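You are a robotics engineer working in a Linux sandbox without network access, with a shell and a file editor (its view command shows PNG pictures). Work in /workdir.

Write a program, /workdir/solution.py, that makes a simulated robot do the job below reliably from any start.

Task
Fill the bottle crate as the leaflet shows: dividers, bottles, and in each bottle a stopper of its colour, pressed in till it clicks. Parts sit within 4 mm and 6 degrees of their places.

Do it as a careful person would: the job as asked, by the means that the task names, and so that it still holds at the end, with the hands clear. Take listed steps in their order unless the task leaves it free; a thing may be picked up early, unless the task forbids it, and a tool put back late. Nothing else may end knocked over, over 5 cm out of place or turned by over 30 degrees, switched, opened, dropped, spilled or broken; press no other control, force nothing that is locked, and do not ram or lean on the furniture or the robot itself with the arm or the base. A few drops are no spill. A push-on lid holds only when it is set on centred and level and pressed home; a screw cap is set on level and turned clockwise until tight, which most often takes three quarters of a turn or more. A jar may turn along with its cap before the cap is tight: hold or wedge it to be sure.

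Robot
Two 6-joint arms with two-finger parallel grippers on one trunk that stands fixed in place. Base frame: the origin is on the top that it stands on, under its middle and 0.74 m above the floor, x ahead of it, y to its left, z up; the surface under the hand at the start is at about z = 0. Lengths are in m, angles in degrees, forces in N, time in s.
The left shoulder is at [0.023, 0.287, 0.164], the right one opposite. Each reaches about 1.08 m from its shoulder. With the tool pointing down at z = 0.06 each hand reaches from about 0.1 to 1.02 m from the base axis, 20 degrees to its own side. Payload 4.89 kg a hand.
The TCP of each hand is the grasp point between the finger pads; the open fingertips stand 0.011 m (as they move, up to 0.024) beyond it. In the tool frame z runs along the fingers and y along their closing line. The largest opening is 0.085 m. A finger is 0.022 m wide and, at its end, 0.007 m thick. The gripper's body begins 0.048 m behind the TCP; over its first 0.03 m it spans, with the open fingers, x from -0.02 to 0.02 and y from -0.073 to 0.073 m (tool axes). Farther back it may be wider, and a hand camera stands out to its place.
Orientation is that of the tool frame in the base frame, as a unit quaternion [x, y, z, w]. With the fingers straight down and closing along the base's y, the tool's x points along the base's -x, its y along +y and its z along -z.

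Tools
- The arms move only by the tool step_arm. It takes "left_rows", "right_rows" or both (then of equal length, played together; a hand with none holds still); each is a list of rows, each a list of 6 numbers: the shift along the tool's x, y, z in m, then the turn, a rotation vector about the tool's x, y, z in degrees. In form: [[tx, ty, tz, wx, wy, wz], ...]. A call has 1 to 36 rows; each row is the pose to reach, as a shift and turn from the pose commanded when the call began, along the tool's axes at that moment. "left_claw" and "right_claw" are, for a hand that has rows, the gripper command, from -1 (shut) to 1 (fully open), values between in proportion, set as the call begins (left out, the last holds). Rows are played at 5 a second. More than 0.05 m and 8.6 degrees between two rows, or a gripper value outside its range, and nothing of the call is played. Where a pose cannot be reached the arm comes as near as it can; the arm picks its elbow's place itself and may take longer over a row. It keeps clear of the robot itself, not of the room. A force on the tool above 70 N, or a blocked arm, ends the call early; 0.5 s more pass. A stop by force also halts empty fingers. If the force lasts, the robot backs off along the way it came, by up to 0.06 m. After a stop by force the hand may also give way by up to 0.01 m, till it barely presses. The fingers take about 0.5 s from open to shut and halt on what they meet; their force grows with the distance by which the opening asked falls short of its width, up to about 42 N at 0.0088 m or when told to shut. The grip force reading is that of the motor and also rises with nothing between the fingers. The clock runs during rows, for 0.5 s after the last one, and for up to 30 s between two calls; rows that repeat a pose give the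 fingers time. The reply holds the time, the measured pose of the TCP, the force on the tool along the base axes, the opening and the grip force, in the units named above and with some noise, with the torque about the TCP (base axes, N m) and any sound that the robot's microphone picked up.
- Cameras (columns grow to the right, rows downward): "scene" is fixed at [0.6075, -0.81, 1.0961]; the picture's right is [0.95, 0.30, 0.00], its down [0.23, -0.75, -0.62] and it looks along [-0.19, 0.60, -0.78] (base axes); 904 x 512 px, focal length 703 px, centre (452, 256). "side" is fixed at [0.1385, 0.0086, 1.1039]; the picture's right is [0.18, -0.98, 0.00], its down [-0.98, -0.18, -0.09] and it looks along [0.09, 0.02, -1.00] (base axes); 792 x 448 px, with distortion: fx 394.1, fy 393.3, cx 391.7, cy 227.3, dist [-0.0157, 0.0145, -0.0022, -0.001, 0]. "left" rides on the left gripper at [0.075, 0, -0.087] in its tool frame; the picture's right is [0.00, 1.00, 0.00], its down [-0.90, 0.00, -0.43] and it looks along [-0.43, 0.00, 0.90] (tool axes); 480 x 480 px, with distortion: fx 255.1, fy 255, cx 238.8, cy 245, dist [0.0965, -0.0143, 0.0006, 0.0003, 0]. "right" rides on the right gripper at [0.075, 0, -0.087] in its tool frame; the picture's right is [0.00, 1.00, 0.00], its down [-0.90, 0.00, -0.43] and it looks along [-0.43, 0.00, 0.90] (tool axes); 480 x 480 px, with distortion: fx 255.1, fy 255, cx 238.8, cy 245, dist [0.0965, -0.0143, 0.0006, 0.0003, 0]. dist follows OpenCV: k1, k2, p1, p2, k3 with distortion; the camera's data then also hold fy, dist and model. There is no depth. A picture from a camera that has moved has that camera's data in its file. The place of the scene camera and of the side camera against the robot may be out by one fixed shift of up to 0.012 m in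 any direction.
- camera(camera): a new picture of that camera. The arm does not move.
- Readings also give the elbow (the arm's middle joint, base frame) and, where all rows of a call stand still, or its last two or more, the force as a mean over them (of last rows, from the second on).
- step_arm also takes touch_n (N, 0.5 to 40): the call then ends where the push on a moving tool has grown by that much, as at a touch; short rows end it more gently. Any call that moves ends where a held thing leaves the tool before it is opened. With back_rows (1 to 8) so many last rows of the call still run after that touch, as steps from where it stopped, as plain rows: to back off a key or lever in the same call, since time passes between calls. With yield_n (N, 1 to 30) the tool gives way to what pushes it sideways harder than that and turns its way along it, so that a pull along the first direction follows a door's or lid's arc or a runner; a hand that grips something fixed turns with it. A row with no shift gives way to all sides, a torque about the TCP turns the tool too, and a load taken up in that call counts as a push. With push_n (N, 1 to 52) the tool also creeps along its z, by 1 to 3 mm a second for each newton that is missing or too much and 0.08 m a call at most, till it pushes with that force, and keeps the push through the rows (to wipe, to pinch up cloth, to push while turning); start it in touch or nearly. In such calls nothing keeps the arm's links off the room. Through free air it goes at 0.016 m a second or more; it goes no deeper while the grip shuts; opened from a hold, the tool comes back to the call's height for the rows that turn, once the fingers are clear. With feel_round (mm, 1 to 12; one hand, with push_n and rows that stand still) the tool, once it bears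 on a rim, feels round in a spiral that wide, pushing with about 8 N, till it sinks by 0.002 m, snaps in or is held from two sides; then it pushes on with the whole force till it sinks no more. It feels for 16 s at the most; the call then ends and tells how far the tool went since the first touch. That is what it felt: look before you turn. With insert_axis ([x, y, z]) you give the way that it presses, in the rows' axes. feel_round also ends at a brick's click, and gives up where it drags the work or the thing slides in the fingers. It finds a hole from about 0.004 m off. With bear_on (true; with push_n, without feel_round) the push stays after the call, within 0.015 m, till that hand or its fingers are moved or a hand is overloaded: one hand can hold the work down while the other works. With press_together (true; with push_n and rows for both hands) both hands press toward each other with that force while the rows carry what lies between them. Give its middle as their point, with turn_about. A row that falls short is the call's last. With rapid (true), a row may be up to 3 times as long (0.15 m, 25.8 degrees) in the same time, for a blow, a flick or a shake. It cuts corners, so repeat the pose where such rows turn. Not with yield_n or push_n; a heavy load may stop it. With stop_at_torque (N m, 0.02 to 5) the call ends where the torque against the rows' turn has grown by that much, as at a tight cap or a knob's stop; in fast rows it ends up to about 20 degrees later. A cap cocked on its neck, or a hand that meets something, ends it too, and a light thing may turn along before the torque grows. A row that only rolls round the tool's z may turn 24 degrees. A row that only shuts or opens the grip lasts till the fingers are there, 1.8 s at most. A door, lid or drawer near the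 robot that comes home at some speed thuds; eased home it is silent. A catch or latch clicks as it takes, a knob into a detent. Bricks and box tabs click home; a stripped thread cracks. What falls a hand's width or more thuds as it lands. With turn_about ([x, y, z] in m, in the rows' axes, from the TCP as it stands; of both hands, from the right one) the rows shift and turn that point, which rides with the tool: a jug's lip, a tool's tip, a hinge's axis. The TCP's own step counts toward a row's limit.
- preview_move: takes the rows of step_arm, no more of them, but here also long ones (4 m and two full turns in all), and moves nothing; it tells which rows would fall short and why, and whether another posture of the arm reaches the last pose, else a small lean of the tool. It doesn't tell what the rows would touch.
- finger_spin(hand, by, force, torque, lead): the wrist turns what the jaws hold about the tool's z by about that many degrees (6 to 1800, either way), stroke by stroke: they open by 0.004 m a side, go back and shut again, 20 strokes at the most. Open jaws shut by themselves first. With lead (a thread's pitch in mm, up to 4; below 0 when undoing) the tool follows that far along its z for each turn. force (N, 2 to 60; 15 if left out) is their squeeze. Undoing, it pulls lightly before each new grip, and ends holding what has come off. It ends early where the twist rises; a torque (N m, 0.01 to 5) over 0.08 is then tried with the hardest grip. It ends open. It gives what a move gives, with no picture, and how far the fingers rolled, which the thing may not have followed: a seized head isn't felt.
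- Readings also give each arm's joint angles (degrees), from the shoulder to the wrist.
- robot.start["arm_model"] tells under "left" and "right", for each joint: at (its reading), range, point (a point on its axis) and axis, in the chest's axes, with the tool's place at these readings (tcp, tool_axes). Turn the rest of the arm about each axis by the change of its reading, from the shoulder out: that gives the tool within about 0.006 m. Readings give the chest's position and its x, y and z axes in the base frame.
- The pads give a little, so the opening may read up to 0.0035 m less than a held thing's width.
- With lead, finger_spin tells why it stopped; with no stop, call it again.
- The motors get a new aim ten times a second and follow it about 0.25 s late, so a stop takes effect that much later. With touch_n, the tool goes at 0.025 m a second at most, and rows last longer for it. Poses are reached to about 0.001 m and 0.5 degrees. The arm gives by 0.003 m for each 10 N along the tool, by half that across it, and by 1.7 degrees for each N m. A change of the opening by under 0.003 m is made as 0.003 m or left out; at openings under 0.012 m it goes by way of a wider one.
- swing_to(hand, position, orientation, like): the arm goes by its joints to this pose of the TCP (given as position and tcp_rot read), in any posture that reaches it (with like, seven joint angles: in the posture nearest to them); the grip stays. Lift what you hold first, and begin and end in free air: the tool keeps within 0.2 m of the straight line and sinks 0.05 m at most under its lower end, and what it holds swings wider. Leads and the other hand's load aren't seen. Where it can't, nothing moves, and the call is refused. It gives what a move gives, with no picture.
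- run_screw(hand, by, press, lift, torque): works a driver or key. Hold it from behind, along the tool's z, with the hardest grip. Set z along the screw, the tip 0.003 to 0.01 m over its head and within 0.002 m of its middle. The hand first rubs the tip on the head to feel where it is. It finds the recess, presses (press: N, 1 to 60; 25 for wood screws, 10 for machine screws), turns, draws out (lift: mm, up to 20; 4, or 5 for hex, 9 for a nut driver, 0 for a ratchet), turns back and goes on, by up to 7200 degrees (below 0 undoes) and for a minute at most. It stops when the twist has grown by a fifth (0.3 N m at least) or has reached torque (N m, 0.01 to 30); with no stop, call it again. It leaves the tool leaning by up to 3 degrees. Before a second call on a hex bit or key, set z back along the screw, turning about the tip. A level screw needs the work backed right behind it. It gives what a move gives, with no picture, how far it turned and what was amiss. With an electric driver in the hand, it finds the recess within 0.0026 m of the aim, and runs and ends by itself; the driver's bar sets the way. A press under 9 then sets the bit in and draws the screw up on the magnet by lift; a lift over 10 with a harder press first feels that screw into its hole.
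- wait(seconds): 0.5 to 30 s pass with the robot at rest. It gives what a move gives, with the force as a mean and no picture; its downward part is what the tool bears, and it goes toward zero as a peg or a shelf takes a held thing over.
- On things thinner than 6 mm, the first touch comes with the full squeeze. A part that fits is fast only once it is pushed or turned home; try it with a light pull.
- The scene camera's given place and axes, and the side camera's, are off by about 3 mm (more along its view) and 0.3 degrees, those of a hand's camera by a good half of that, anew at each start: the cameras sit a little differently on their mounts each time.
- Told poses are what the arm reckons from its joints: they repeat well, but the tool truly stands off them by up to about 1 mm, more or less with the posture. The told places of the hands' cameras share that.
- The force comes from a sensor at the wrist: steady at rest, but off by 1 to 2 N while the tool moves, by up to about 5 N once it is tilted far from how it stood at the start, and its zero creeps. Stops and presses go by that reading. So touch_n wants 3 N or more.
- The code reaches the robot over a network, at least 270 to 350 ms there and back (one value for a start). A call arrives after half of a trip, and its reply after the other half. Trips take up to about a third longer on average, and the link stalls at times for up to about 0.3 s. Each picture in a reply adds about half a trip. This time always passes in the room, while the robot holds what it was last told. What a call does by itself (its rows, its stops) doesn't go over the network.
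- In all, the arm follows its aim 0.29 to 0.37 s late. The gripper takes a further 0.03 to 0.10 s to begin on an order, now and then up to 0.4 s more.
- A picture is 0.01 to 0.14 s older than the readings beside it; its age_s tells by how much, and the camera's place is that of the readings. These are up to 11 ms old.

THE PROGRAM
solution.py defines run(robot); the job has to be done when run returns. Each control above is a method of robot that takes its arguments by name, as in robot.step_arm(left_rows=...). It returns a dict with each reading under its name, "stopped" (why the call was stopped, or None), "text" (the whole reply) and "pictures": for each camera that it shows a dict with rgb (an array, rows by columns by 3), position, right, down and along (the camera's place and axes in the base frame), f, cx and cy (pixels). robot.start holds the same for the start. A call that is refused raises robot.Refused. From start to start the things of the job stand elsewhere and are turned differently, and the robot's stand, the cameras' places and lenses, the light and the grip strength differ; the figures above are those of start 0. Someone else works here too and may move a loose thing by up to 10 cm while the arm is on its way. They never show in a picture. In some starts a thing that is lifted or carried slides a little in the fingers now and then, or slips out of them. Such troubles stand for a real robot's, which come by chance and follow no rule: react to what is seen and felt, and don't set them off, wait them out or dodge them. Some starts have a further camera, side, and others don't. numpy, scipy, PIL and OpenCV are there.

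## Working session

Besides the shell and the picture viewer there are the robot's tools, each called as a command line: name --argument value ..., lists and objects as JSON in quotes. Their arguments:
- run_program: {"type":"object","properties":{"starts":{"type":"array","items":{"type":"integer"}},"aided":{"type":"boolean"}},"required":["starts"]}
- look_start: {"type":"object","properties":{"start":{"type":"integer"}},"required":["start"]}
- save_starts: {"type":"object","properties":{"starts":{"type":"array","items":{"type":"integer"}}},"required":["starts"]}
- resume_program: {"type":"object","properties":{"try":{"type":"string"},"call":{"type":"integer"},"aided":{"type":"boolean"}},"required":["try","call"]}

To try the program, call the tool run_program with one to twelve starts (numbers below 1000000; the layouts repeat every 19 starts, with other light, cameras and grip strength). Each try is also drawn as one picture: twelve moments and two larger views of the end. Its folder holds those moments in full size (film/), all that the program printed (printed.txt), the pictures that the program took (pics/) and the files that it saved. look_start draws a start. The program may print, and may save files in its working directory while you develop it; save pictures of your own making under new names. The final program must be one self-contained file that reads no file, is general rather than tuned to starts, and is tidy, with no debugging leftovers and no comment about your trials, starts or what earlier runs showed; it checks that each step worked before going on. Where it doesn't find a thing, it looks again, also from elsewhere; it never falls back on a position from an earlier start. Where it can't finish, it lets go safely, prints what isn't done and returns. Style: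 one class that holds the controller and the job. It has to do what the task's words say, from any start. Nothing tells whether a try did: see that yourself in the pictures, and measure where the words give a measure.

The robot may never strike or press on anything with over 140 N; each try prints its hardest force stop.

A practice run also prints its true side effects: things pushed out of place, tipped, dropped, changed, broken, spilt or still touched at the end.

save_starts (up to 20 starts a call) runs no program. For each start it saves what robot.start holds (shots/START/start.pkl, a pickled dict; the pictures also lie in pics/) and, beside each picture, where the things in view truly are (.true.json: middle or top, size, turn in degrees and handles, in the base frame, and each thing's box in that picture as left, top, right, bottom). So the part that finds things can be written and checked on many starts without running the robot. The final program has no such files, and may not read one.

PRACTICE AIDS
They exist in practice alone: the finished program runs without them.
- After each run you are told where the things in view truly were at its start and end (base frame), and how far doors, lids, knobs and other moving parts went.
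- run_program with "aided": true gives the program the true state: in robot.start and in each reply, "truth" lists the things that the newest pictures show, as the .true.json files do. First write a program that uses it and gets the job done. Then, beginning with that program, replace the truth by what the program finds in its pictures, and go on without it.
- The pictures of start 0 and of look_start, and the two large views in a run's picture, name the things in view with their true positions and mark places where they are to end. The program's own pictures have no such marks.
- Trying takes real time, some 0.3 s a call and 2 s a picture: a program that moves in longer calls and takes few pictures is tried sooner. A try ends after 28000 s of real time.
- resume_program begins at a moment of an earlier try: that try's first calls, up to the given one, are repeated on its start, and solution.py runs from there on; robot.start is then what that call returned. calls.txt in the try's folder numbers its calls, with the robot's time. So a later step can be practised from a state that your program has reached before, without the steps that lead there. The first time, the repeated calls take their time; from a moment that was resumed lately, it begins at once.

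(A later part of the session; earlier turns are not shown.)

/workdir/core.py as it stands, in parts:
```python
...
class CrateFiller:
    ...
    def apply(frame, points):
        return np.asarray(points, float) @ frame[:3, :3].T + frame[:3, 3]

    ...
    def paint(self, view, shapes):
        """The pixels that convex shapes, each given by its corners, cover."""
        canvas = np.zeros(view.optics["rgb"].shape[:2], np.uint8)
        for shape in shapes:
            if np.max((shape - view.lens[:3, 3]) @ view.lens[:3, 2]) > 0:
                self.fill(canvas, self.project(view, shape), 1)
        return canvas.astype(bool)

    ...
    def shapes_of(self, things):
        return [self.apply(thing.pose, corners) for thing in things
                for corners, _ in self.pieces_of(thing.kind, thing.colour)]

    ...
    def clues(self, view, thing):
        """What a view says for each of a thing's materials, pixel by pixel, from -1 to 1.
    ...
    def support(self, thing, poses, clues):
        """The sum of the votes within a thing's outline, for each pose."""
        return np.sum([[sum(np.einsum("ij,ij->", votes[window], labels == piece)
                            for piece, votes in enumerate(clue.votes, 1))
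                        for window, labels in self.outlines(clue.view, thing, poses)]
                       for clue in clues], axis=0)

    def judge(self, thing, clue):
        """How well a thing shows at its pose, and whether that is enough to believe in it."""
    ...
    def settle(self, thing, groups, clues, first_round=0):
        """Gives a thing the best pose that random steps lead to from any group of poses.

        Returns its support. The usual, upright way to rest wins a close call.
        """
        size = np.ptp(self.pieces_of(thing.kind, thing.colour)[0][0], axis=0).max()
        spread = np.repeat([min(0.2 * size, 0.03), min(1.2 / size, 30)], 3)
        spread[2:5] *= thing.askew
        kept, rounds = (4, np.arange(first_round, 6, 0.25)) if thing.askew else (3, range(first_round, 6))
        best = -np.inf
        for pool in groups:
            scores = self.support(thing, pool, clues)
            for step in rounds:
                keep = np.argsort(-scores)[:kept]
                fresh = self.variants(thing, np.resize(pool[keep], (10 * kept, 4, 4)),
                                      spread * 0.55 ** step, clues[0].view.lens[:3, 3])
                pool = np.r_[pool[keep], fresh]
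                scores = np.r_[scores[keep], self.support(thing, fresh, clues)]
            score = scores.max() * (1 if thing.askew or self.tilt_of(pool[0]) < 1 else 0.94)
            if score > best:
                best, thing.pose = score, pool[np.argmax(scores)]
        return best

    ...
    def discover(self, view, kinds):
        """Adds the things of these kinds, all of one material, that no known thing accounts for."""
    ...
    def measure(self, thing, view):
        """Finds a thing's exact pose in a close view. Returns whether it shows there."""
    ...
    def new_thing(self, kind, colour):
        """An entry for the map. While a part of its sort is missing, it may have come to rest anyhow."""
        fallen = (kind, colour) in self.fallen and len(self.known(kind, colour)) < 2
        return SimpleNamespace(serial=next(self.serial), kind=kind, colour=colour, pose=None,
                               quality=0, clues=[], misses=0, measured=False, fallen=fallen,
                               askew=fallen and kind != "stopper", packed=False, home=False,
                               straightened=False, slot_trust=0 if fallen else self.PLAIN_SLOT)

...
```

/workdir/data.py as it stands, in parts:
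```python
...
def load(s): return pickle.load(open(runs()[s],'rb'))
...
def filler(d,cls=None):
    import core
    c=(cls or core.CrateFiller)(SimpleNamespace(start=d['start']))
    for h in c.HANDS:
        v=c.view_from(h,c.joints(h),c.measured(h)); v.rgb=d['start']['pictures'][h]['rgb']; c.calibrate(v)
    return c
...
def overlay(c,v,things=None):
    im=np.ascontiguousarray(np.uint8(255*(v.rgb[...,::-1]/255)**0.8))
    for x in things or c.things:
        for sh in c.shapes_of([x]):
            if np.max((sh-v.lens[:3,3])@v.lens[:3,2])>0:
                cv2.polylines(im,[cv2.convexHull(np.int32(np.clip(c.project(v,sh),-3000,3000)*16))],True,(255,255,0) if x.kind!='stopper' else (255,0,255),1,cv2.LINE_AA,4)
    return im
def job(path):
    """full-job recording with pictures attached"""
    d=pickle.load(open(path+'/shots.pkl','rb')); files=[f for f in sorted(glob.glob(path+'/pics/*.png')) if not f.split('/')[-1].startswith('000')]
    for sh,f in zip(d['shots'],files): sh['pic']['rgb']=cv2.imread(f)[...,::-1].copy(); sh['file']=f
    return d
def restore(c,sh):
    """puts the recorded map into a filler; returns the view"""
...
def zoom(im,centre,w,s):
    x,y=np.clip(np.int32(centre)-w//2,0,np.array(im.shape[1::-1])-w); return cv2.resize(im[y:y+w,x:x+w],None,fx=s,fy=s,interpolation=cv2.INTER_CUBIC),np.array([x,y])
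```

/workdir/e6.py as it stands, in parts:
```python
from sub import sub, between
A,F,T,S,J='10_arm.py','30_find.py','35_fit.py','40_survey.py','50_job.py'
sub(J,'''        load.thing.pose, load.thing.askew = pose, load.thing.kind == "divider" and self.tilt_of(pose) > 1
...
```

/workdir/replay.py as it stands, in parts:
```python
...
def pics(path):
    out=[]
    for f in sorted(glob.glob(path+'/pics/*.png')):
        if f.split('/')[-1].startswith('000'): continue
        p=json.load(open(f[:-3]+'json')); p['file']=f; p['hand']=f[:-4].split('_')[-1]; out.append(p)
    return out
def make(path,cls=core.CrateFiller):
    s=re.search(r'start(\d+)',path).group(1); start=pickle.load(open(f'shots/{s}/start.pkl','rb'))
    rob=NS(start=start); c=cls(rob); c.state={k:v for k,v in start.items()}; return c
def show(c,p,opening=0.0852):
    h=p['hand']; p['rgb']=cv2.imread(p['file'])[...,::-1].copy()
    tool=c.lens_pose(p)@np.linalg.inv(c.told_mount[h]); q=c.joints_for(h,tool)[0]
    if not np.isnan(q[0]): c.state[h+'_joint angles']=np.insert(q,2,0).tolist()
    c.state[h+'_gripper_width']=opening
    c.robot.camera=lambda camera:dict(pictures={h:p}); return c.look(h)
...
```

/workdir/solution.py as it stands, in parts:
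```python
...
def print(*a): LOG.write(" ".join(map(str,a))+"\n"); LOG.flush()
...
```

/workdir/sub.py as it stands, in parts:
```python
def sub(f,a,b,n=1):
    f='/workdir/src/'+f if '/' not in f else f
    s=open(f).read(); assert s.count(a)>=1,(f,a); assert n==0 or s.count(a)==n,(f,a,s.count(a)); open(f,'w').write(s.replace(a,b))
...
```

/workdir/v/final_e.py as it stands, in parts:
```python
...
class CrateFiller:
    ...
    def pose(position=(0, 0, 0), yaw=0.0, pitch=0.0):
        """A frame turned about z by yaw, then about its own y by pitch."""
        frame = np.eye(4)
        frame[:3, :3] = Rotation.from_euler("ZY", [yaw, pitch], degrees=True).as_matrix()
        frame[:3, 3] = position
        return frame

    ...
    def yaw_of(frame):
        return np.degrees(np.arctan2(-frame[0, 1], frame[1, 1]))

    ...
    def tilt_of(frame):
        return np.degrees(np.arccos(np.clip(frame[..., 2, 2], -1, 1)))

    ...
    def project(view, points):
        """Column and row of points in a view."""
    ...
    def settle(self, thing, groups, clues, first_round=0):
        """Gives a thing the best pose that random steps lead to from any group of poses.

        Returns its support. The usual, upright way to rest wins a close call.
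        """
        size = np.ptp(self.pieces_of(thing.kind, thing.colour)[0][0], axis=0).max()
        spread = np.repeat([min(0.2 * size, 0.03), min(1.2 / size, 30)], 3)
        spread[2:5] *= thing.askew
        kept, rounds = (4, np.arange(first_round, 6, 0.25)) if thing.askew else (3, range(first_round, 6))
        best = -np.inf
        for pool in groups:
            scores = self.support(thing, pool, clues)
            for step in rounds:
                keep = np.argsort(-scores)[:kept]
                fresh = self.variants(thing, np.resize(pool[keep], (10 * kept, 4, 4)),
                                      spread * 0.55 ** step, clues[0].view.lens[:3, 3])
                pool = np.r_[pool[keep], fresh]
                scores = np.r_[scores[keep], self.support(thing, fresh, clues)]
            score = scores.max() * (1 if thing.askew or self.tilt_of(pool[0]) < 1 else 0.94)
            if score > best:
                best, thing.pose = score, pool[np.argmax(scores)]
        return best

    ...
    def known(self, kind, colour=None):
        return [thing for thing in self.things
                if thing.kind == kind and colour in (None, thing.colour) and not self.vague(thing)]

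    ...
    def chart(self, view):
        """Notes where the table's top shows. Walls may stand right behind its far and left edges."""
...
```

```bash
cd /workdir && cp v/final_e.py solution.py; ./sumup 067; grep -m2 "crate#" runs/067_start130/log.txt | cut -c1-140; awk '/^STEP stopper cream/{p=1} /^STEP stopper red/{p=0} p' runs/067_start130/log.txt | grep -v "^    #" | cut -c1-130 | head -40; python3 - <<'E'
import replay,numpy as np,core
from types import SimpleNamespace as NS
P=replay.pics('runs/066_start130'); T=[l.split() for l in open('runs/066_start130/calls.txt') if 'camera' in l]
for i,(p,t) in enumerate(zip(P,T)):
    if 420<float(t[1])<800: print(i,t[0],t[1],p['hand'][0],np.round(p['position'],2),end=' | ')
E
```

```text
== 067_start130 snaps 6 thuds 0 leant 0 puts 0 END t 767.6 cpu 71 The crate is filled.
      1    the fingers did not close on the stopper.
      1    the stopper does not show where it should be.
      new  crate#8 [0.359, -0.009]  notruth GHOST
  measure crate#8 True share 0.88 moved [1.0, -0.3, 0.0] err [1.3, -0.3, -0.0] tilt 0.0/0 dyaw -0.1
STEP stopper cream [-0.062, 0.031] cpu 35
  pick right stopper [0.441, -0.441] lean 0 cost 0.26
  measure stopper#124 True share 0.83 moved [-0.0, -0.0, -0.0] err [1.0, -1.0, -0.0] tilt 0.0/0
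  insert
  measure bottle#15 True share 0.80 moved [0.1, 0.1, 0.0] err [1.3, -0.1, -0.0] tilt 0.0/0
  measure_load stopper [0.9, 0.91, 0.5, 0.51] change [-0.7, -0.4, 1.1, 0.2, -0.2, -0.0] err [1.4, 0.1, -0.3] tilt 0.6/0
  measure stopper#124 True share 0.78 moved [0.4, -1.3, 0.0] err [1.7, -1.4, -2.0] tilt 0.0/0
  press
RESULT stopper cream [-0.062, 0.031] True
STEP stopper cream [-0.062, -0.031] cpu 39
  pick right stopper [0.313, -0.186] lean 0 cost 2.11
  measure stopper#31 True share 0.78 moved [10.8, 25.1, -15.0] err [0.1, -0.2, 0.0] tilt 0.0/0
  pick right stopper [0.324, -0.161] lean 15 cost 0.83
  measure stopper#31 True share 0.83 moved [-0.5, -0.0, 0.0] err [-0.4, -0.2, -0.0] tilt 0.0/0
  insert
  measure bottle#19 True share 0.77 moved [-2.0, -0.6, 0.0] err [-0.7, -1.0, -0.0] tilt 0.0/0
  measure_load stopper [0.84, 0.81, 0.87, 0.53] change [1.2, 0.7, -1.1, -0.2, 0.4, 0.0] err [-0.7, -0.5, -0.4] tilt 0.6/0
  measure stopper#31 True share 0.77 moved [-0.9, 1.5, 0.0] err [-1.5, 0.5, -2.0] tilt 0.0/0
  press
RESULT stopper cream [-0.062, -0.031] True
32 188 427.4 r [0.34 0.1  0.34] | 33 195 442.6 r [0.34 0.1  0.33] | 34 207 471.5 l [0.54 0.44 0.12] | 35 212 481.1 l [0.5  0.42 0.12] | 36 217 491.1 l [0.53 0.43 0.11] | 37 224 503.5 l [0.54 0.42 0.11] | 38 229 511.8 l [0.54 0.42 0.11] | 39 234 537.1 r [ 0.29 -0.24  0.17] | 40 237 543.9 r [ 0.34 -0.28  0.16] | 41 245 558.9 r [ 0.31 -0.24  0.18] | 42 250 594.7 r [ 0.6  -0.08  0.19] | 43 253 605.8 r [ 0.6  -0.08  0.2 ] | 44 258 647.5 l [ 0.25 -0.1   0.17] | 45 266 694.2 l [ 0.21 -0.08  0.19] | 46 269 714.6 l [ 0.14 -0.16  0.17] | 47 276 730.2 l [0.16 0.17 0.16] | 48 282 742.1 l [0.16 0.17 0.18] | 49 285 747.9 l [0.17 0.04 0.18] | 50 292 765.6 l [0.22 0.09 0.25] | 51 299 781.4 l [0.18 0.09 0.23] | 
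```

```bash
cd /workdir && grep -E "measure crate|^STEP" runs/067_start130/log.txt | head -14 | cut -c1-120; awk '/^STEP divider/{p=1} /^STEP bottle/{p=0} p' runs/067_start130/log.txt | grep -E "touch_n" | cut -c1-140 | sed -n 1,12p; python3 - <<'E'
import replay,numpy as np,cv2
P=replay.pics('runs/066_start130')
im=[cv2.resize(cv2.imread(P[i]['file']),(320,320),interpolation=cv2.INTER_AREA) for i in (34,35,36,37,39,40,41,42,43,44,45,46)]
cv2.imwrite('v/a.png',np.vstack([np.hstack(im[k:k+4]) for k in (0,4,8)]))
E
```

```text
STEP divider None [-0.031, 0.0] cpu 1
  measure crate#8 True share 0.88 moved [1.0, -0.3, 0.0] err [1.3, -0.3, -0.0] tilt 0.0/0 dyaw -0.1
STEP divider None [0.031, 0.0] cpu 12
  measure crate#8 True share 0.93 moved [2.1, -0.2, 0.0] err [1.4, -0.6, -0.0] tilt 0.0/0 dyaw -0.4
STEP bottle cream [-0.062, 0.031] cpu 14
  measure crate#8 True share 0.92 moved [2.5, -0.7, 0.0] err [1.8, -0.3, -0.0] tilt 0.0/0 dyaw 0.1
STEP bottle cream [-0.062, -0.031] cpu 18
  measure crate#8 True share 0.94 moved [0.0, 0.1, 0.0] err [1.9, -0.2, 0.0] tilt 0.0/0 dyaw 0.2
STEP bottle red [0.0, 0.031] cpu 20
  measure crate#8 True share 0.94 moved [-0.2, 0.8, 0.0] err [1.7, 0.6, 0.0] tilt 0.0/0 dyaw 0.2
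STEP bottle red [0.0, -0.031] cpu 24
  measure crate#8 True share 0.97 moved [-0.1, 0.0, 0.0] err [1.6, 0.6, 0.0] tilt 0.0/0 dyaw 0.1
STEP bottle green [0.062, 0.031] cpu 27
  measure crate#8 True share 0.88 moved [0.0, -0.2, 0.0] err [1.6, 0.4, 0.0] tilt 0.0/0 dyaw 0.1
    #32 t70.1 l n10 {'touch_n': 5} [0.493, -0.1959, 0.0779] e [-0.1, 0.5, 0.1, 0.2, -0.0, 0.1] F [0.3, -0.1, 0.5] T [0.0, 0.04, 0.0] w 0.022
    #39 t89.6 l n36 {'touch_n': 4} [0.3883, 0.0208, 0.1257] e [0.3, -0.5, -0.2, 0.1, 0.1, 0.0] F [0.4, 0.2, 0.0] T [0.02, 0.05, -0.02] w 0.0
    #40 t90.8 l n1 {'touch_n': 4} [0.3884, 0.0208, 0.1247] e [0.4, -0.5, -0.0, 0.1, 0.1, 0.0] F [0.7, 0.0, -0.3] T [0.05, 0.1, -0.02] w 0.00
    #41 t95.0 l n16 {'touch_n': 20} [0.3883, 0.0202, 0.078] e [0.3, 0.1, 0.7, 0.1, 0.1, 0.0] F [0.3, -0.3, 0.9] T [0.03, 0.04, 0.01] w 0.006
    #42 t97.8 l n11 {'touch_n': 5} [0.3889, 0.0203, 0.0737] e [1.0, -0.0, -5.0, 0.0, -0.2, 0.0] F [0.0, -0.3, 0.6] T [0.02, -0.02, 0.0] w 0.
    #48 t109.5 l n20 {'touch_n': 4} [0.3643, 0.0201, 0.0957] e [-0.7, 0.0, -7.9, -0.1, 0.3, 0.1] F [0.2, 0.7, 0.5] T [-0.11, 0.03, 0.01] w 0
    #54 t120.2 l n10 {'touch_n': 5} [0.4794, -0.2494, 0.0772] e [0.5, 0.1, 0.8, 0.1, 0.1, -0.1] F [-0.5, 0.7, 0.8] T [-0.1, -0.07, 0.01] w 0
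    #61 t138.8 l n36 {'touch_n': 4} [0.3913, -0.0415, 0.1256] e [0.4, -0.7, -0.3, -0.0, -0.4, -0.3] F [0.4, 0.2, 0.4] T [-0.04, 0.04, 0.01] 
    #62 t140.0 l n1 {'touch_n': 4} [0.3913, -0.0416, 0.1244] e [0.4, -0.6, 0.0, -0.0, -0.4, -0.3] F [0.1, 0.6, 0.8] T [-0.1, 0.0, 0.0] w 0.0
    #63 t144.2 l n16 {'touch_n': 20} [0.3914, -0.0419, 0.0784] e [0.5, -0.3, 0.0, -0.0, -0.4, -0.3] F [0.7, -0.5, 0.0] T [0.09, 0.1, 0.01] w
    #64 t145.8 l n11 {'touch_n': 5} [0.3913, -0.0419, 0.0784] e [0.4, -0.3, -10.0, -0.0, -0.4, -0.3] F [0.3, -0.4, 0.8] T [0.07, 0.07, 0.02]
    #70 t158.4 l n20 {'touch_n': 4} [0.3665, -0.0425, 0.0958] e [-0.4, 0.4, -8.0, -0.2, 0.1, 0.1] F [-0.6, 0.6, 1.4] T [-0.08, -0.09, 0.01] 
```

View /workdir/v/a.png

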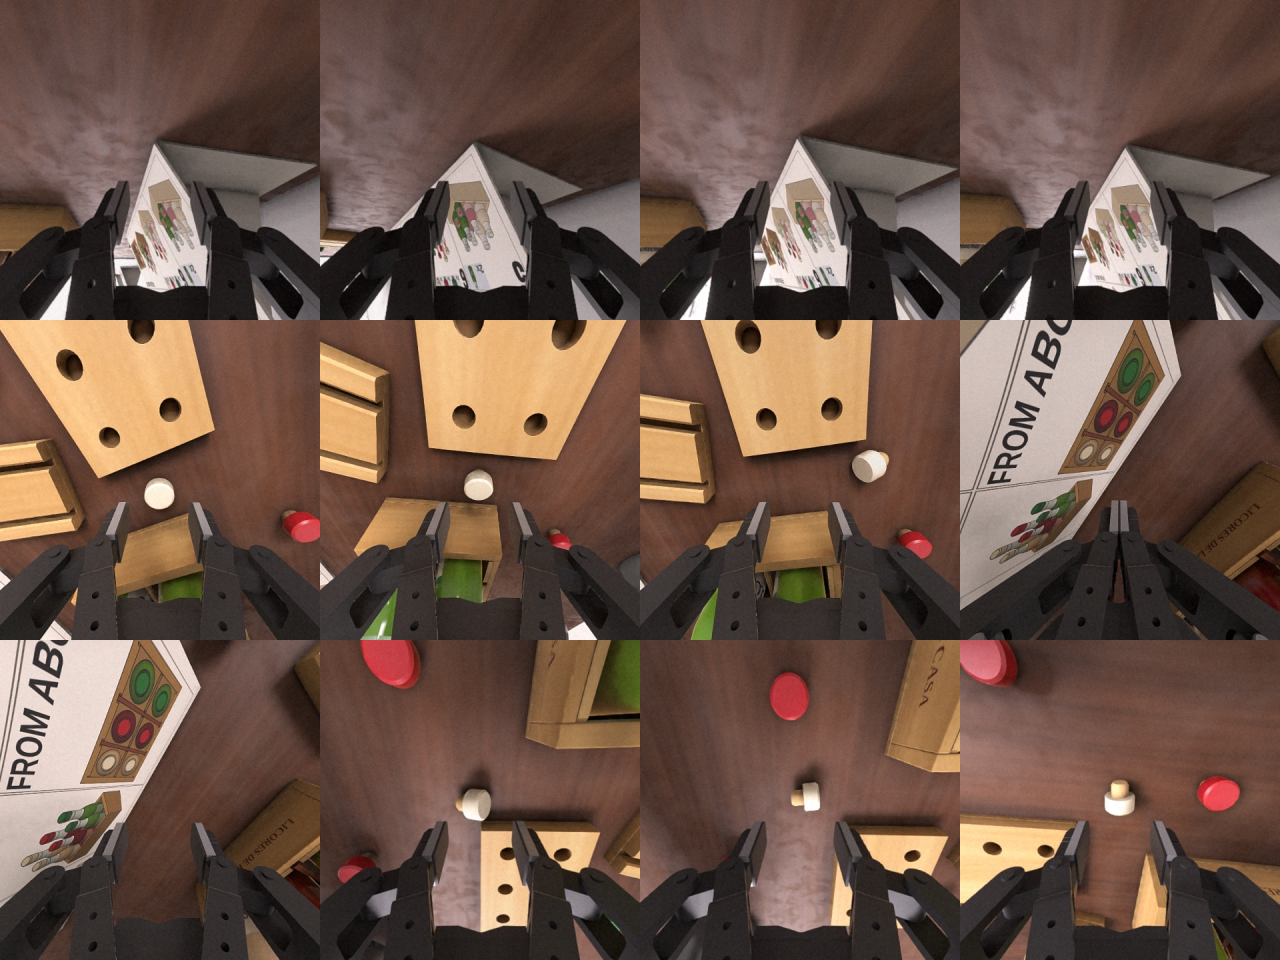

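```bash
cd /workdir && ./mk real >/dev/null; cp v/final_e.py solution.py; mkdir -p shots/130 && python3 -c "
import pickle; d=pickle.load(open('runs/067_start130/shots.pkl','rb')); pickle.dump(d['start'],open('shots/130/start.pkl','wb'))" && cat > t_gh.py <<'E'
import sys,numpy as np,cv2,replay,data,core
path=sys.argv[1]; c=replay.make(path); ims=[]
for i,p in enumerate(replay.pics(path)[:int(sys.argv[2])]):
    b=list(c.things); v=replay.show(c,p,0.0852 if i<int(sys.argv[3]) else 0.046)
    for x in c.things:
        if x not in b and (x.kind,x.colour)==('stopper','cream') or x.kind=='leaflet' and (x not in b or np.abs(x.pose-L).max()>1e-3):
            print(i,x.kind,x.pose[:3,3].round(3),'yaw %.0f tilt %.0f q %.2f'%(c.yaw_of(x.pose),c.tilt_of(x.pose),x.quality))
            if x.kind=='leaflet': L=x.pose.copy()
            elif x.pose[0,3]>0.48: ims.append(data.overlay(c,v,[x]+c.known('leaflet')))
    for x in b:
        if x not in c.things and x.kind=='leaflet': print(i,'gone leaflet')
if ims: cv2.imwrite('v/a.png',np.hstack(ims[:3]))
E
OMP_NUM_THREADS=1 python3 t_gh.py runs/066_start130 36 8; grep -E "cream stopper|leaflet" runs/067_start130/log.txt | head -12 | cut -c1-120
```

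```text
0 stopper [ 0.317 -0.191  0.015] yaw 68 tilt 90 q 0.86
3 stopper [ 0.44 -0.44  0.  ] yaw -171 tilt 0 q 1.96
4 leaflet [ 0.651  0.062 -0.   ] yaw -77 tilt 0 q 0.24
22 stopper [ 0.575  0.294 -0.   ] yaw 23 tilt 0 q 0.92
26 stopper [ 0.256 -0.003  0.007] yaw 150 tilt 62 q 0.94
      new cream stopper#31 [0.317, -0.191]  err [-1.8, -16.0, -0.0] tilt 90.0/0 
      new cream stopper#124 [0.441, -0.441]  err [0.8, -1.2, 0.0] tilt 0.0/0 
      new  leaflet#172 [0.647, 0.084]  err [-11.4, -10.8, -0.5] tilt 0.0/0 
```

```bash
cd /workdir && cat > t_lf.py <<'E'
import glob,pickle,numpy as np,core,re
C=core.CrateFiller; rows=[]
for f in sorted(glob.glob('runs/0[4-6]*/shots.pkl')):
    d=pickle.load(open(f,'rb'))
    if len(d['shots'])<30: continue
    T=[t for r in [d['start']]+d['shots'] for t in r.get('truth') or [] if t['name']=='leaflet']
    if not T: continue
    t=T[0]; P=C.pose((*t['centre'][:2],0),t['yaw']); K=[(x*.21,y*.093,0) for x in(-1,1) for y in(-1,1)]; e=[]
    first=next(i for i,sh in enumerate(d['shots']) if 'pick' in sh['caller'])
    for sh in d['shots'][first],d['shots'][20],d['shots'][-1]:
        L=[x[2] for x in sh['things'] if x[0]=='leaflet']
        e.append(max([np.linalg.norm(C.apply(l,K)-C.apply(P,K),axis=1).max()*1e3 for l in L],default=-1))
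    ghosts={x[3] for sh in d['shots'] for x in sh['things'] if x[:2]==('stopper','cream') and np.all(np.abs(np.linalg.solve(P,x[2])[:2,3])<(.225,.108))}
    rows.append(e)
    if max(e)>30 or ghosts: print(f[5:-10],np.round(e),'ghosts',len(ghosts))
print(len(rows),np.percentile(rows,[25,50,75,90,100],axis=0).round().T.tolist())
E
python3 t_lf.py; cat src/25_colour.py
```

```text
040_start66 [78. 78. 78.] ghosts 2
045_start81 [5. 5. 5.] ghosts 1
045_start83 [13. 13. 13.] ghosts 1
049_start100 [13. 13.  6.] ghosts 1
067_start130 [35. 35. 35.] ghosts 0
34 [[7.0, 9.0, 13.0, 26.0, 78.0], [5.0, 6.0, 11.0, 13.0, 78.0], [5.0, 6.0, 7.0, 13.0, 78.0]]

    # ------------------------------------------------------------------ colours

    def classify(self, view):
        """Gives a view its maps, from 0 to 1, of the materials; the table's top is the reference."""
        def above(values, low, high):
            return np.clip((values - low) / (high - low), 0, 1)

        smooth = cv2.GaussianBlur(np.float32(view.rgb), (0, 0), 0.9) + 5
        red, green, blue = np.log(smooth).transpose(2, 0, 1)
        hue, depth, light = 2 * green - red - blue, (red - blue) / 2, np.log(smooth.sum(axis=2))
        tones = self.table_tones[view.hand]
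        tone = np.median(tones, axis=0) if tones else self.TABLE_TONE
        for width in (0.07, 0.05, 0.05) if tones else (0.13, 0.1, 0.07, 0.05):
            table = view.free & (np.abs(hue - tone[0]) < width) & (np.abs(depth - tone[1]) < 1.5 * width)
            if table.mean() < 0.03:
                light -= np.median(light) - 0.5
                break
            tone = np.median(hue[table]), np.median(depth[table])
        else:
            tones.append(tone)
            light -= np.median(light[table])
        tone = np.median(tones, axis=0) if tones else tone
        hue, depth = hue - tone[0], depth - tone[1]
        brown = above(hue, 0.14, 0.07)
        view.maps = {
            "table": (brown * above(hue, -0.16, -0.1) * above(depth, -0.22, -0.16)
                      * above(depth, 0.14, 0.09) * above(light, 0.95, 0.7)),
            "divider": brown * above(hue, -0.24, -0.14) * above(depth, 0.09, 0.14),
            "wood": (1 - brown) * above(hue, 0.55, 0.42) * above(depth, -0.15, -0.09),
            "paper": above(hue, -0.02, 0.04) * above(hue, 0.3, 0.22) * above(depth, -0.11, -0.18),
            "cream": (1 - brown) * above(hue, 0.4, 0.3) * above(depth, 0.0, -0.08) * above(light, 0, 0.3),
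            "red": above(hue, -0.16, -0.3),
            "green": above(hue, 0.4, 0.55)}
        glare = above(smooth[..., :2].min(axis=2), 215, 240)
        view.maps["cream"] = np.maximum(view.maps["cream"], glare)
        view.maps["milk"] = np.minimum(view.maps["cream"] + view.maps["wood"], 1)
```

```bash
cd /workdir && cat > t_lf2.py <<'E'
import glob,pickle,numpy as np,core,re,sys
from data import *
C=core.CrateFiller; K=[(x*.21,y*.093,0) for x in(-1,1) for y in(-1,1)]; ims=[]
for f in sorted(glob.glob('runs/0[4-6]*/shots.pkl')):
    d=job(f[:-10])
    if len(d['shots'])<30: continue
    T=[t for r in [d['start']]+d['shots'] for t in r.get('truth') or [] if t['name']=='leaflet']
    if not T: continue
    t=T[0]; P=C.pose((*t['centre'][:2],0),t['yaw']); c=filler(d)
    first=next(i for i,sh in enumerate(d['shots']) if 'pick' in sh['caller'])
    L=[x[2] for x in d['shots'][first]['things'] if x[0]=='leaflet']
    e=max([np.linalg.norm(C.apply(l,K)-C.apply(P,K),axis=1).max()*1e3 for l in L],default=-1); out=[]
    for i in range(first):
        sh=dict(d['shots'][i]); sh['things']=d['shots'][first]['things']; v=restore(c,sh); x=c.known('leaflet')[0]
        r=c.judge(x,c.clues(v,x))
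        if r.enough:
            out.append(round(float(r.quality),2))
            if e>30: ims.append(overlay(c,v,[x]))
    print(f[5:-10],round(e),first,out,flush=True)
cv2.imwrite('v/a.png',np.hstack(ims[:4]))
E
OMP_NUM_THREADS=1 python3 t_lf2.py | sort -k2 -n | awk '{printf "%s | ", $0}'
```

```text
040_start62 2 8 [0.03, 0.03] | 045_start81 5 13 [0.03, 0.04, 0.05] | 045_start84 5 8 [0.04] | 049_start103 5 8 [0.15, 0.08] | 064_start72 5 10 [0.17, 0.23, 0.14] | 040_start63 6 8 [0.19, 0.3] | 045_start86 6 8 [0.2, 0.11] | 049_start89 6 8 [0.03] | 040_start58 7 10 [0.29, 0.05, 0.17] | 042_start64 7 8 [0.15] | 044_start78 7 8 [0.03] | 053_start96 7 9 [0.25, 0.04, 0.15] | 040_start67 8 7 [0.2] | 049_start90 8 12 [0.08] | 052_start106 8 7 [0.08] | 064_start71 8 7 [0.23] | 045_start85 9 8 [0.17, 0.03, 0.03] | 052_start91 9 9 [0.24, 0.14] | 042_start65 10 8 [0.07] | 040_start59 11 8 [0.16] | 064_start89 11 8 [0.17] | 044_start80 12 8 [0.24] | 040_start65 13 8 [0.08] | 043_start76 13 7 [0.08] | 045_start82 13 9 [0.28, 0.04] | 045_start83 13 7 [0.15] | 049_start100 13 8 [0.04] | 040_start64 19 7 [0.15] | 053_start95 22 8 [0.05] | 044_start79 23 8 [0.07, 0.02] | 053_start97 27 8 [0.02] | 042_start59 29 8 [0.11] | 067_start130 35 7 [0.27] | 040_start66 78 8 [0.29] | 
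```

View /workdir/v/a.png

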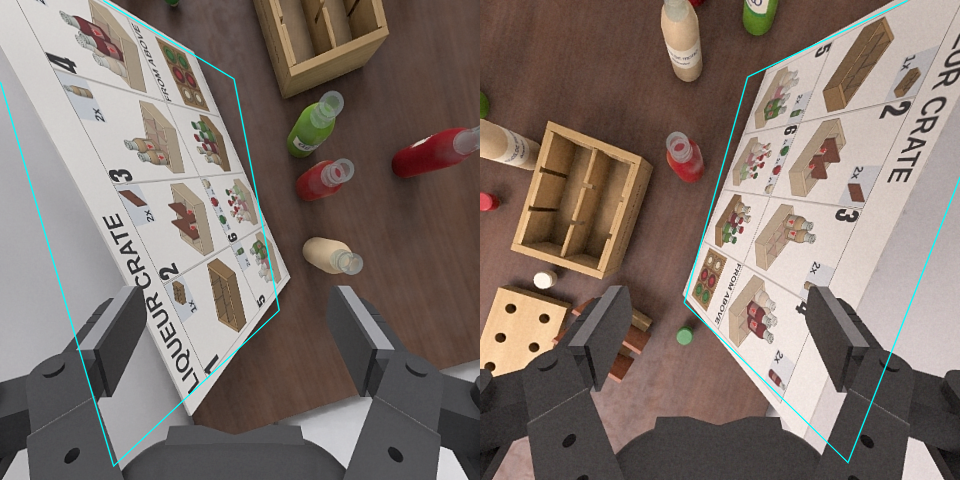

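```bash
cd /workdir && cat > t_lf3.py <<'E'
"""single-view leaflet fits, old and new search"""
import glob,pickle,numpy as np,core,re,sys,time,importlib.util
from data import *
K=[(x*.21,y*.093,0) for x in(-1,1) for y in(-1,1)]; rows=[]
for f in sorted(glob.glob('runs/0[4-6]*/shots.pkl'))[int(sys.argv[1])::2]:
    d=job(f[:-10])
    if len(d['shots'])<30: continue
    T=[t for r in [d['start']]+d['shots'] for t in r.get('truth') or [] if t['name']=='leaflet']
    if not T: continue
    t=T[0]; c=filler(d); P=c.pose((*t['centre'][:2],0),t['yaw'])
    first=next(i for i,sh in enumerate(d['shots']) if 'pick' in sh['caller'])
    for i in range(first):
        sh=dict(d['shots'][i]); sh['things']=[x for x in d['shots'][min(i+1,first)]['things'] if x[0]!='leaflet']; v=restore(c,sh)
        x=c.new_thing('leaflet',None); x.pose=P; clue=c.clues(v,x)
        if not c.judge(x,clue).enough: continue
        base=list(c.things); st=c.support(x,P[None],[clue])[0]
        for seed in range(2):
            c.random=np.random.default_rng(seed); c.things=list(base); t0=time.time(); c.discover(v,[('leaflet',None)])
            for y in c.known('leaflet')[:1]:
                e=np.linalg.norm(c.apply(y.pose,K)-c.apply(P,K),axis=1).max()*1e3; c.things=list(base)
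                print(f[5:-10],i,round(e),'%.3f %.2f %.1f'%(c.support(x,y.pose[None],[clue])[0]/st,y.quality,time.time()-t0),flush=True)
E
cat > lf3 <<'E'
export OMP_NUM_THREADS=1; python3 t_lf3.py 0 > v/l0.txt & python3 t_lf3.py 1 > v/l1.txt; wait
cat v/l0.txt v/l1.txt | python3 -c "
import sys,numpy as np
R=[l.split() for l in sys.stdin]; e=np.array([float(r[2]) for r in R]); print(len(e),np.percentile(e,[25,50,75,90,95,100]).round(),'time',np.mean([float(r[5]) for r in R]).round(2))
print(' | '.join(' '.join(r[:5]) for r in R if float(r[2])>30))"
E
bash lf3; sed -i 's/kept, rounds = (4, np.arange(first_round, 6, 0.25)) if thing.askew else/kept, rounds = (4, np.arange(first_round, 6, 0.25)) if thing.askew or thing.kind=="leaflet" else/' core.py; bash lf3
```

```text
95 [ 8. 12. 19. 30. 39. 53.] time 0.02
040_start58 8 45 0.977 0.09 | 040_start66 3 53 0.984 0.21 | 045_start81 2 32 0.954 0.03 | 045_start81 8 41 0.978 0.05 | 064_start89 4 47 1.006 0.16 | 045_start82 7 38 0.911 0.01 | 045_start84 5 38 0.948 0.03 | 045_start86 5 32 0.969 0.04 | 049_start89 7 44 0.955 0.02 | 053_start96 8 38 1.001 0.11
96 [ 7.  8. 10. 12. 14. 79.] time 0.1
045_start84 5 79 0.923 0.02
```

```bash
cd /workdir && python3 - <<'E'
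from sub import *
sub('30_find.py','''        kept, rounds = (4, np.arange(first_round, 6, 0.25)) if thing.askew else (3, range(first_round, 6))
''','''        hard = thing.askew or thing.kind == "leaflet"
        kept, rounds = (4, np.arange(first_round, 6, 0.25)) if hard else (3, range(first_round, 6))
''')
E
./mk real; cp v/final_e.py solution.py; cat > t_gh2.py <<'E'
"""cream stoppers found per view, with all loose ones taken off the map and the leaflet a little off"""
import glob,pickle,numpy as np,core,re,sys,time
from data import *
rng=np.random.default_rng(0); n=0
for f in sorted(glob.glob('runs/0[4-6]*/shots.pkl'))[int(sys.argv[1])::2]:
    d=job(f[:-10])
    if len(d['shots'])<30: continue
    T=[t for r in [d['start']]+d['shots'] for t in r.get('truth') or []]
    L=[t for t in T if t['name']=='leaflet']; S=np.array([t['centre'] for t in T if t['name']=='cream stopper'])
    if not L: continue
    c=filler(d); P=c.pose((*L[0]['centre'][:2],0),L[0]['yaw'])
    for i in range(len(d['shots'])-1):
        sh=dict(d['shots'][i]); sh['things']=[x for x in d['shots'][i+1]['things'] if x[:2]!=('stopper','cream') or x[2][2,3]>0.1]
        if sh['held'] and sh['held'][0] not in [x[3] for x in sh['things']]: continue
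        noise=rng.normal(size=3)
        if not any(x[0]=='leaflet' for x in sh['things']): continue
        if i%2 and i>12: continue
        v=restore(c,sh); c.table_edges=np.array([[-.03,-.75],[.78,.6]]); c.chart(v)
        for x in c.known('leaflet'): x.pose=P@c.pose((*(noise[:2]*.008),0),noise[2]*2)
        base=list(c.things); c.random=np.random.default_rng(i); c.discover(v,[('stopper','cream')])
        for x in c.things:
            if x not in base:
                m=c.apply(x.pose,(0,0,.015)); real=np.linalg.norm(S-m,axis=1).min()<.035
                own=np.abs(np.linalg.solve(P,x.pose)[:2,3])-(.21,.093)
                print(f[5:-10],i,'real' if real else 'ghost','%.0f'%(own.max()*1e3),m.round(2).tolist(),flush=True)
                if not real and n<8 and len(sys.argv)>2:
                    n+=1; im=overlay(c,v,[x]+c.known('leaflet')); cv2.imwrite(f'v/gh{sys.argv[1]}_{n}.png',zoom(im,c.project(v,m),120,2)[0])
E
cat > gh2 <<'E'
export OMP_NUM_THREADS=1; python3 t_gh2.py 0 $1 > v/l0.txt & python3 t_gh2.py 1 $1 > v/l1.txt; wait
cat v/l0.txt v/l1.txt | awk '{k=$3" "($4<50?"near":"far"); c[k]++} END{for(k in c) print k,c[k]}' | sort
E
rm -f v/gh?_*.png; time bash gh2 pics; python3 -c "
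import glob,cv2,numpy as np
im=[cv2.imread(f) for f in sorted(glob.glob('v/gh?_*.png'))]; im+=[im[0]*0]*(-len(im)%5); cv2.imwrite('v/a.png',np.vstack([np.hstack(im[k:k+5]) for k in range(0,min(len(im),15),5)]))"
```

```text
ghost far 8
ghost near 9
real far 694
real	2m45.944s
user	4m59.896s
sys	0m1.336s
```

View /workdir/v/a.png

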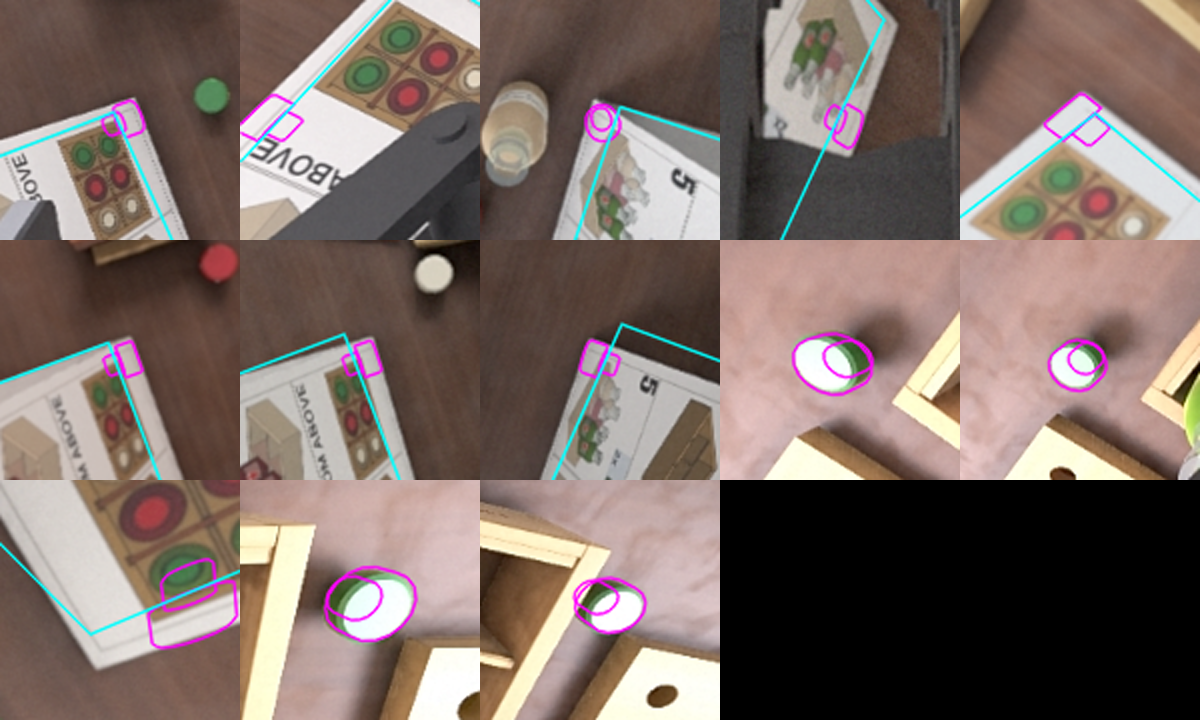

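```bash
cd /workdir && grep -h ghost v/l0.txt v/l1.txt; grep -hE "(new|gone) +cream stopper.*(GHOST|notruth)" runs/0[4-6]*/log.txt | wc -l; for r in $(cat v/l0.txt v/l1.txt | awk '$3=="ghost" && $4>=50{print $1}' | sort -u); do echo == $r; grep -E "(new|gone) +(cream|green) stopper|pick.*stopper|STEP stopper" runs/$r/log.txt | cut -c1-90 | head -24; done
```

```text
040_start62 4 ghost -17 [0.57, 0.12, 0.02]
040_start62 24 ghost 9 [0.75, 0.1, 0.02]
045_start85 4 ghost -6 [0.53, 0.38, 0.02]
049_start90 50 ghost 63 [0.66, 0.31, 0.01]
064_start89 24 ghost -8 [0.56, -0.08, 0.01]
040_start59 26 ghost -18 [0.59, 0.02, 0.02]
042_start64 44 ghost -16 [0.57, -0.15, 0.01]
044_start80 48 ghost -15 [0.54, 0.32, 0.01]
045_start84 22 ghost 316 [0.25, -0.14, 0.02]
045_start84 48 ghost 316 [0.25, -0.14, 0.02]
049_start100 22 ghost -14 [0.59, 0.1, 0.02]
049_start89 12 ghost 157 [0.4, -0.17, 0.02]
049_start89 16 ghost 157 [0.4, -0.17, 0.02]
049_start89 34 ghost 317 [0.54, -0.41, 0.02]
049_start89 36 ghost 312 [0.53, -0.4, 0.01]
049_start89 38 ghost 316 [0.53, -0.41, 0.02]
049_start89 72 ghost -8 [0.57, -0.08, 0.01]
44
== 045_start84
      new green stopper#37 [0.25, -0.142]  err [-0.1, 0.8, -0.0] tilt 0.0/0 
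      new cream stopper#69 [0.225, -0.396]  err [-1.2, 0.5, 0.0] tilt 0.0/0 
      new cream stopper#70 [0.136, -0.232]  err [-2.0, 1.2, 0.0] tilt 0.0/0 
      new green stopper#198 [0.046, -0.19]  err [-1.5, 2.2, -0.0] tilt 0.0/0 
      gone green stopper#37 [0.25, -0.142] err [-0.3, 1.1, -0.0] tilt 0.0/0
      new cream stopper#486 [0.252, -0.144]  notruth GHOST
      gone cream stopper#486 [0.252, -0.144] notruth
      new green stopper#535 [0.251, -0.142]  err [1.0, 0.5, 0.0] tilt 0.0/0 
STEP stopper cream [-0.062, 0.031] cpu 43
  pick left stopper [0.138, -0.233] lean 0 cost 0.18
      new cream stopper#784 [0.139, -0.291]  err [-1.1, 1.8, -0.0] tilt 180.0/180 
  pick left stopper [0.226, -0.397] lean 0 cost 0.79
STEP stopper cream [-0.062, -0.031] cpu 52
  pick left stopper [0.14, -0.293] lean 30 cost 4.06
  pick right stopper [0.168, 0.12] lean 45 cost 2.36
STEP stopper red [0.0, 0.031] cpu 68
  pick right stopper [0.192, -0.09] lean 0 cost 0.18
STEP stopper red [0.0, -0.031] cpu 72
  pick right stopper [0.534, -0.32] lean 0 cost 0.28
      gone green stopper#535 [0.25, -0.144] err [0.0, -0.5, 0.0] tilt 0.0/0
      new cream stopper#1057 [0.252, -0.145]  notruth GHOST
STEP stopper green [0.062, 0.031] cpu 75
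  pick left stopper [0.047, -0.191] lean 0 cost 0.62
      gone cream stopper#1057 [0.252, -0.145] notruth
== 049_start89
      new cream stopper#30 [0.22, -0.073]  err [-2.0, -2.5, 0.0] tilt 0.0/0 
      new green stopper#35 [0.113, -0.129]  err [-2.7, -1.9, 0.0] tilt 0.0/0 
      new cream stopper#70 [0.443, -0.421]  err [-0.0, -3.0, -0.0] tilt 0.0/0 
      new green stopper#74 [0.393, -0.165]  err [-0.1, 0.3, 0.0] tilt 0.0/0 
      gone green stopper#74 [0.394, -0.166] err [1.0, -0.6, 0.0] tilt 0.0/0
      new cream stopper#307 [0.395, -0.167]  notruth GHOST
      gone cream stopper#307 [0.395, -0.167] notruth
      new green stopper#532 [0.393, -0.164]  err [0.3, 0.8, 0.0] tilt 0.0/0 
STEP stopper cream [-0.062, 0.031] cpu 40
  pick left stopper [0.222, -0.072] lean 0 cost 0.28
      new cream stopper#763 [0.536, -0.407]  notruth 
  pick right stopper [0.443, -0.42] lean 0 cost 0.56
  pick right stopper [0.443, -0.419] lean 0 cost 0.33
      gone cream stopper#70 [0.443, -0.419] notruth
      new cream stopper#802 [0.397, -0.433]  notruth 
  pick right stopper [0.397, -0.433] lean 0 cost 0.32
  pick right stopper [0.536, -0.405] lean 30 cost 3.58
  pick right stopper [0.541, -0.483] lean 45 cost 2.59
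  pick right stopper [0.538, -0.487] lean 47 cost 1.69
STEP stopper cream [-0.062, -0.031] cpu 78
  pick right stopper [0.39, -0.436] lean 30 cost 3.74
  pick right stopper [0.439, -0.501] lean 45 cost 2.57
  pick right stopper [0.437, -0.507] lean 32 cost 1.71
      new cream stopper#1087 [0.326, -0.265]  err [-2.1, 1.3, -1.5] tilt 62.0/90 
== 049_start90
      new cream stopper#86 [0.479, -0.41]  err [0.8, -2.6, -0.0] tilt 0.0/0 
      new green stopper#95 [0.202, -0.224]  err [-0.0, -1.3, 0.0] tilt 0.0/0 
      new green stopper#144 [0.724, -0.229]  err [2.4, -1.9, 0.0] tilt 0.0/0 
      new cream stopper#264 [0.129, -0.306]  err [0.2, -1.1, -0.0] tilt 0.0/0 
STEP stopper cream [-0.062, 0.031] cpu 38
  pick right stopper [0.478, -0.408] lean 0 cost 0.25
      new cream stopper#760 [0.533, -0.277]  err [0.1, -0.4, 0.0] tilt 0.0/0 
  pick left stopper [0.533, -0.277] lean 0 cost 0.42
STEP stopper cream [-0.062, -0.031] cpu 46
  pick left stopper [0.129, -0.306] lean 15 cost 1.00
      new cream stopper#854 [0.521, -0.263]  err [1.6, -2.4, -0.0] tilt 0.0/0 
  pick left stopper [0.521, -0.263] lean 0 cost 0.37
STEP stopper red [0.0, 0.031] cpu 55
  pick left stopper [0.403, -0.358] lean 0 cost 0.47
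  pick left stopper [0.487, -0.295] lean 0 cost 0.56
STEP stopper red [0.0, -0.031] cpu 64
  pick left stopper [0.396, -0.212] lean 15 cost 0.81
  pick right stopper [0.473, -0.279] lean 0 cost 1.51
  pick right stopper [0.509, -0.262] lean 17 cost 1.67
STEP stopper green [0.062, 0.031] cpu 89
  pick left stopper [0.203, -0.223] lean 0 cost 0.16
      new green stopper#1119 [0.34, -0.363]  err [1.0, -2.5, -0.0] tilt 0.0/0 
  pick left stopper [0.34, -0.363] lean 0 cost 0.52
STEP stopper green [0.062, -0.031] cpu 98
```

```bash
cd /workdir && cat > t_tint.py <<'E'
"""share of red/green in the head of stoppers taken for cream: at discovery and at the close look"""
import glob,pickle,numpy as np,core,re,sys,time
from data import *
def tint(c,v,x):
    head=c.paint(v,c.shapes_of([x])[:1])&v.free
    own=head&~c.clues(v,x).covered
    return [round(float(np.sum(v.maps[k]*own)/(head.sum()+1)),2) for k in('red','green','cream')]
for f in sorted(glob.glob('runs/0[4-6]*/shots.pkl'))[int(sys.argv[1])::2]:
    d=job(f[:-10])
    if len(d['shots'])<30: continue
    c=filler(d)
    for i in range(len(d['shots'])-1):
        sh=dict(d['shots'][i]); S=[t for t in sh['truth'] or [] if t['name'].endswith('stopper')]
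        def name(x):
            m=c.apply(x.pose,(0,0,.015)); t=min(S,key=lambda t:np.linalg.norm(m-t['centre']),default=None)
            return t['name'].split()[0] if t and np.linalg.norm(m-t['centre'])<.03 else 'none'
        if sh['tag'].startswith('stopper') and 'pick' in sh['caller'][-2:] and 'flags' in sh:
            v=restore(c,sh); aim=c.apply(v.tool,(0,0,0.055)); x=min(c.known('stopper'),key=lambda x:np.linalg.norm(x.pose[:3,3]-aim))
            if c.measure(x,v): print('close',name(x),*tint(c,v,x),f[5:-10],i,flush=True)
        if i%2 and i>12: continue
        sh['things']=[x for x in d['shots'][i+1]['things'] if x[0]!='stopper' or x[2][2,3]>0.1 or x[1]=='red']
        if sh['held'] and sh['held'][0] not in [x[3] for x in sh['things']]: continue
        v=restore(c,sh); base=list(c.things); c.discover(v,[('stopper','cream')])
        for x in c.things:
            if x not in base: print('found',name(x),*tint(c,v,x),f[5:-10],i,flush=True)
E
export OMP_NUM_THREADS=1; python3 t_tint.py 0 > v/l0.txt & python3 t_tint.py 1 > v/l1.txt; wait; cat v/l0.txt v/l1.txt | python3 -c "
import sys,numpy as np,collections
R=collections.defaultdict(list)
for l in sys.stdin: r=l.split(); R[r[0],r[1]].append((max(float(r[2]),float(r[3])),float(r[4]),r[5],r[6]))
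for k,v in sorted(R.items()):
    v.sort(); print(k,len(v),'low',[a[:2] for a in v[:6]] if k[1]!='cream' else '','high',v[-4:] if k[1] in('cream','none') else '')"
```

```text
('close', 'cream') 77 low  high [(0.0, 1.0, '045_start81', '41'), (0.0, 1.0, '045_start85', '32'), (0.0, 1.0, '045_start86', '32'), (0.0, 1.0, '049_start103', '38')]
('close', 'green') 65 low [(0.0, 0.0), (0.0, 0.0), (0.0, 0.0), (0.0, 0.0), (0.0, 0.0), (0.0, 0.0)] high 
('close', 'none') 5 low [(0.0, 0.0), (0.0, 0.41), (0.0, 0.54), (0.0, 0.76), (0.0, 0.96)] high [(0.0, 0.41, '049_start89', '38'), (0.0, 0.54, '064_start71', '39'), (0.0, 0.76, '049_start89', '37'), (0.0, 0.96, '049_start89', '35')]
('close', 'red') 74 low [(0.0, 0.0), (0.0, 0.0), (0.0, 0.0), (0.0, 0.0), (0.0, 0.0), (0.0, 0.0)] high 
('found', 'cream') 769 low  high [(0.0, 1.0, '045_start86', '11'), (0.0, 1.0, '045_start86', '32'), (0.0, 1.0, '049_start103', '38'), (0.0, 1.0, '053_start97', '42')]
('found', 'green') 7 low [(0.22, 0.59), (0.26, 0.61), (0.32, 0.6), (0.33, 0.6), (0.34, 0.57), (0.35, 0.53)] high 
('found', 'none') 21 low [(0.0, 0.41), (0.0, 0.52), (0.0, 0.66), (0.0, 0.71), (0.0, 0.74), (0.0, 0.78)] high [(0.0, 0.99, '044_start80', '54'), (0.0, 0.99, '044_start80', '56'), (0.0, 0.99, '044_start80', '58'), (0.0, 0.99, '044_start80', '62')]
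```

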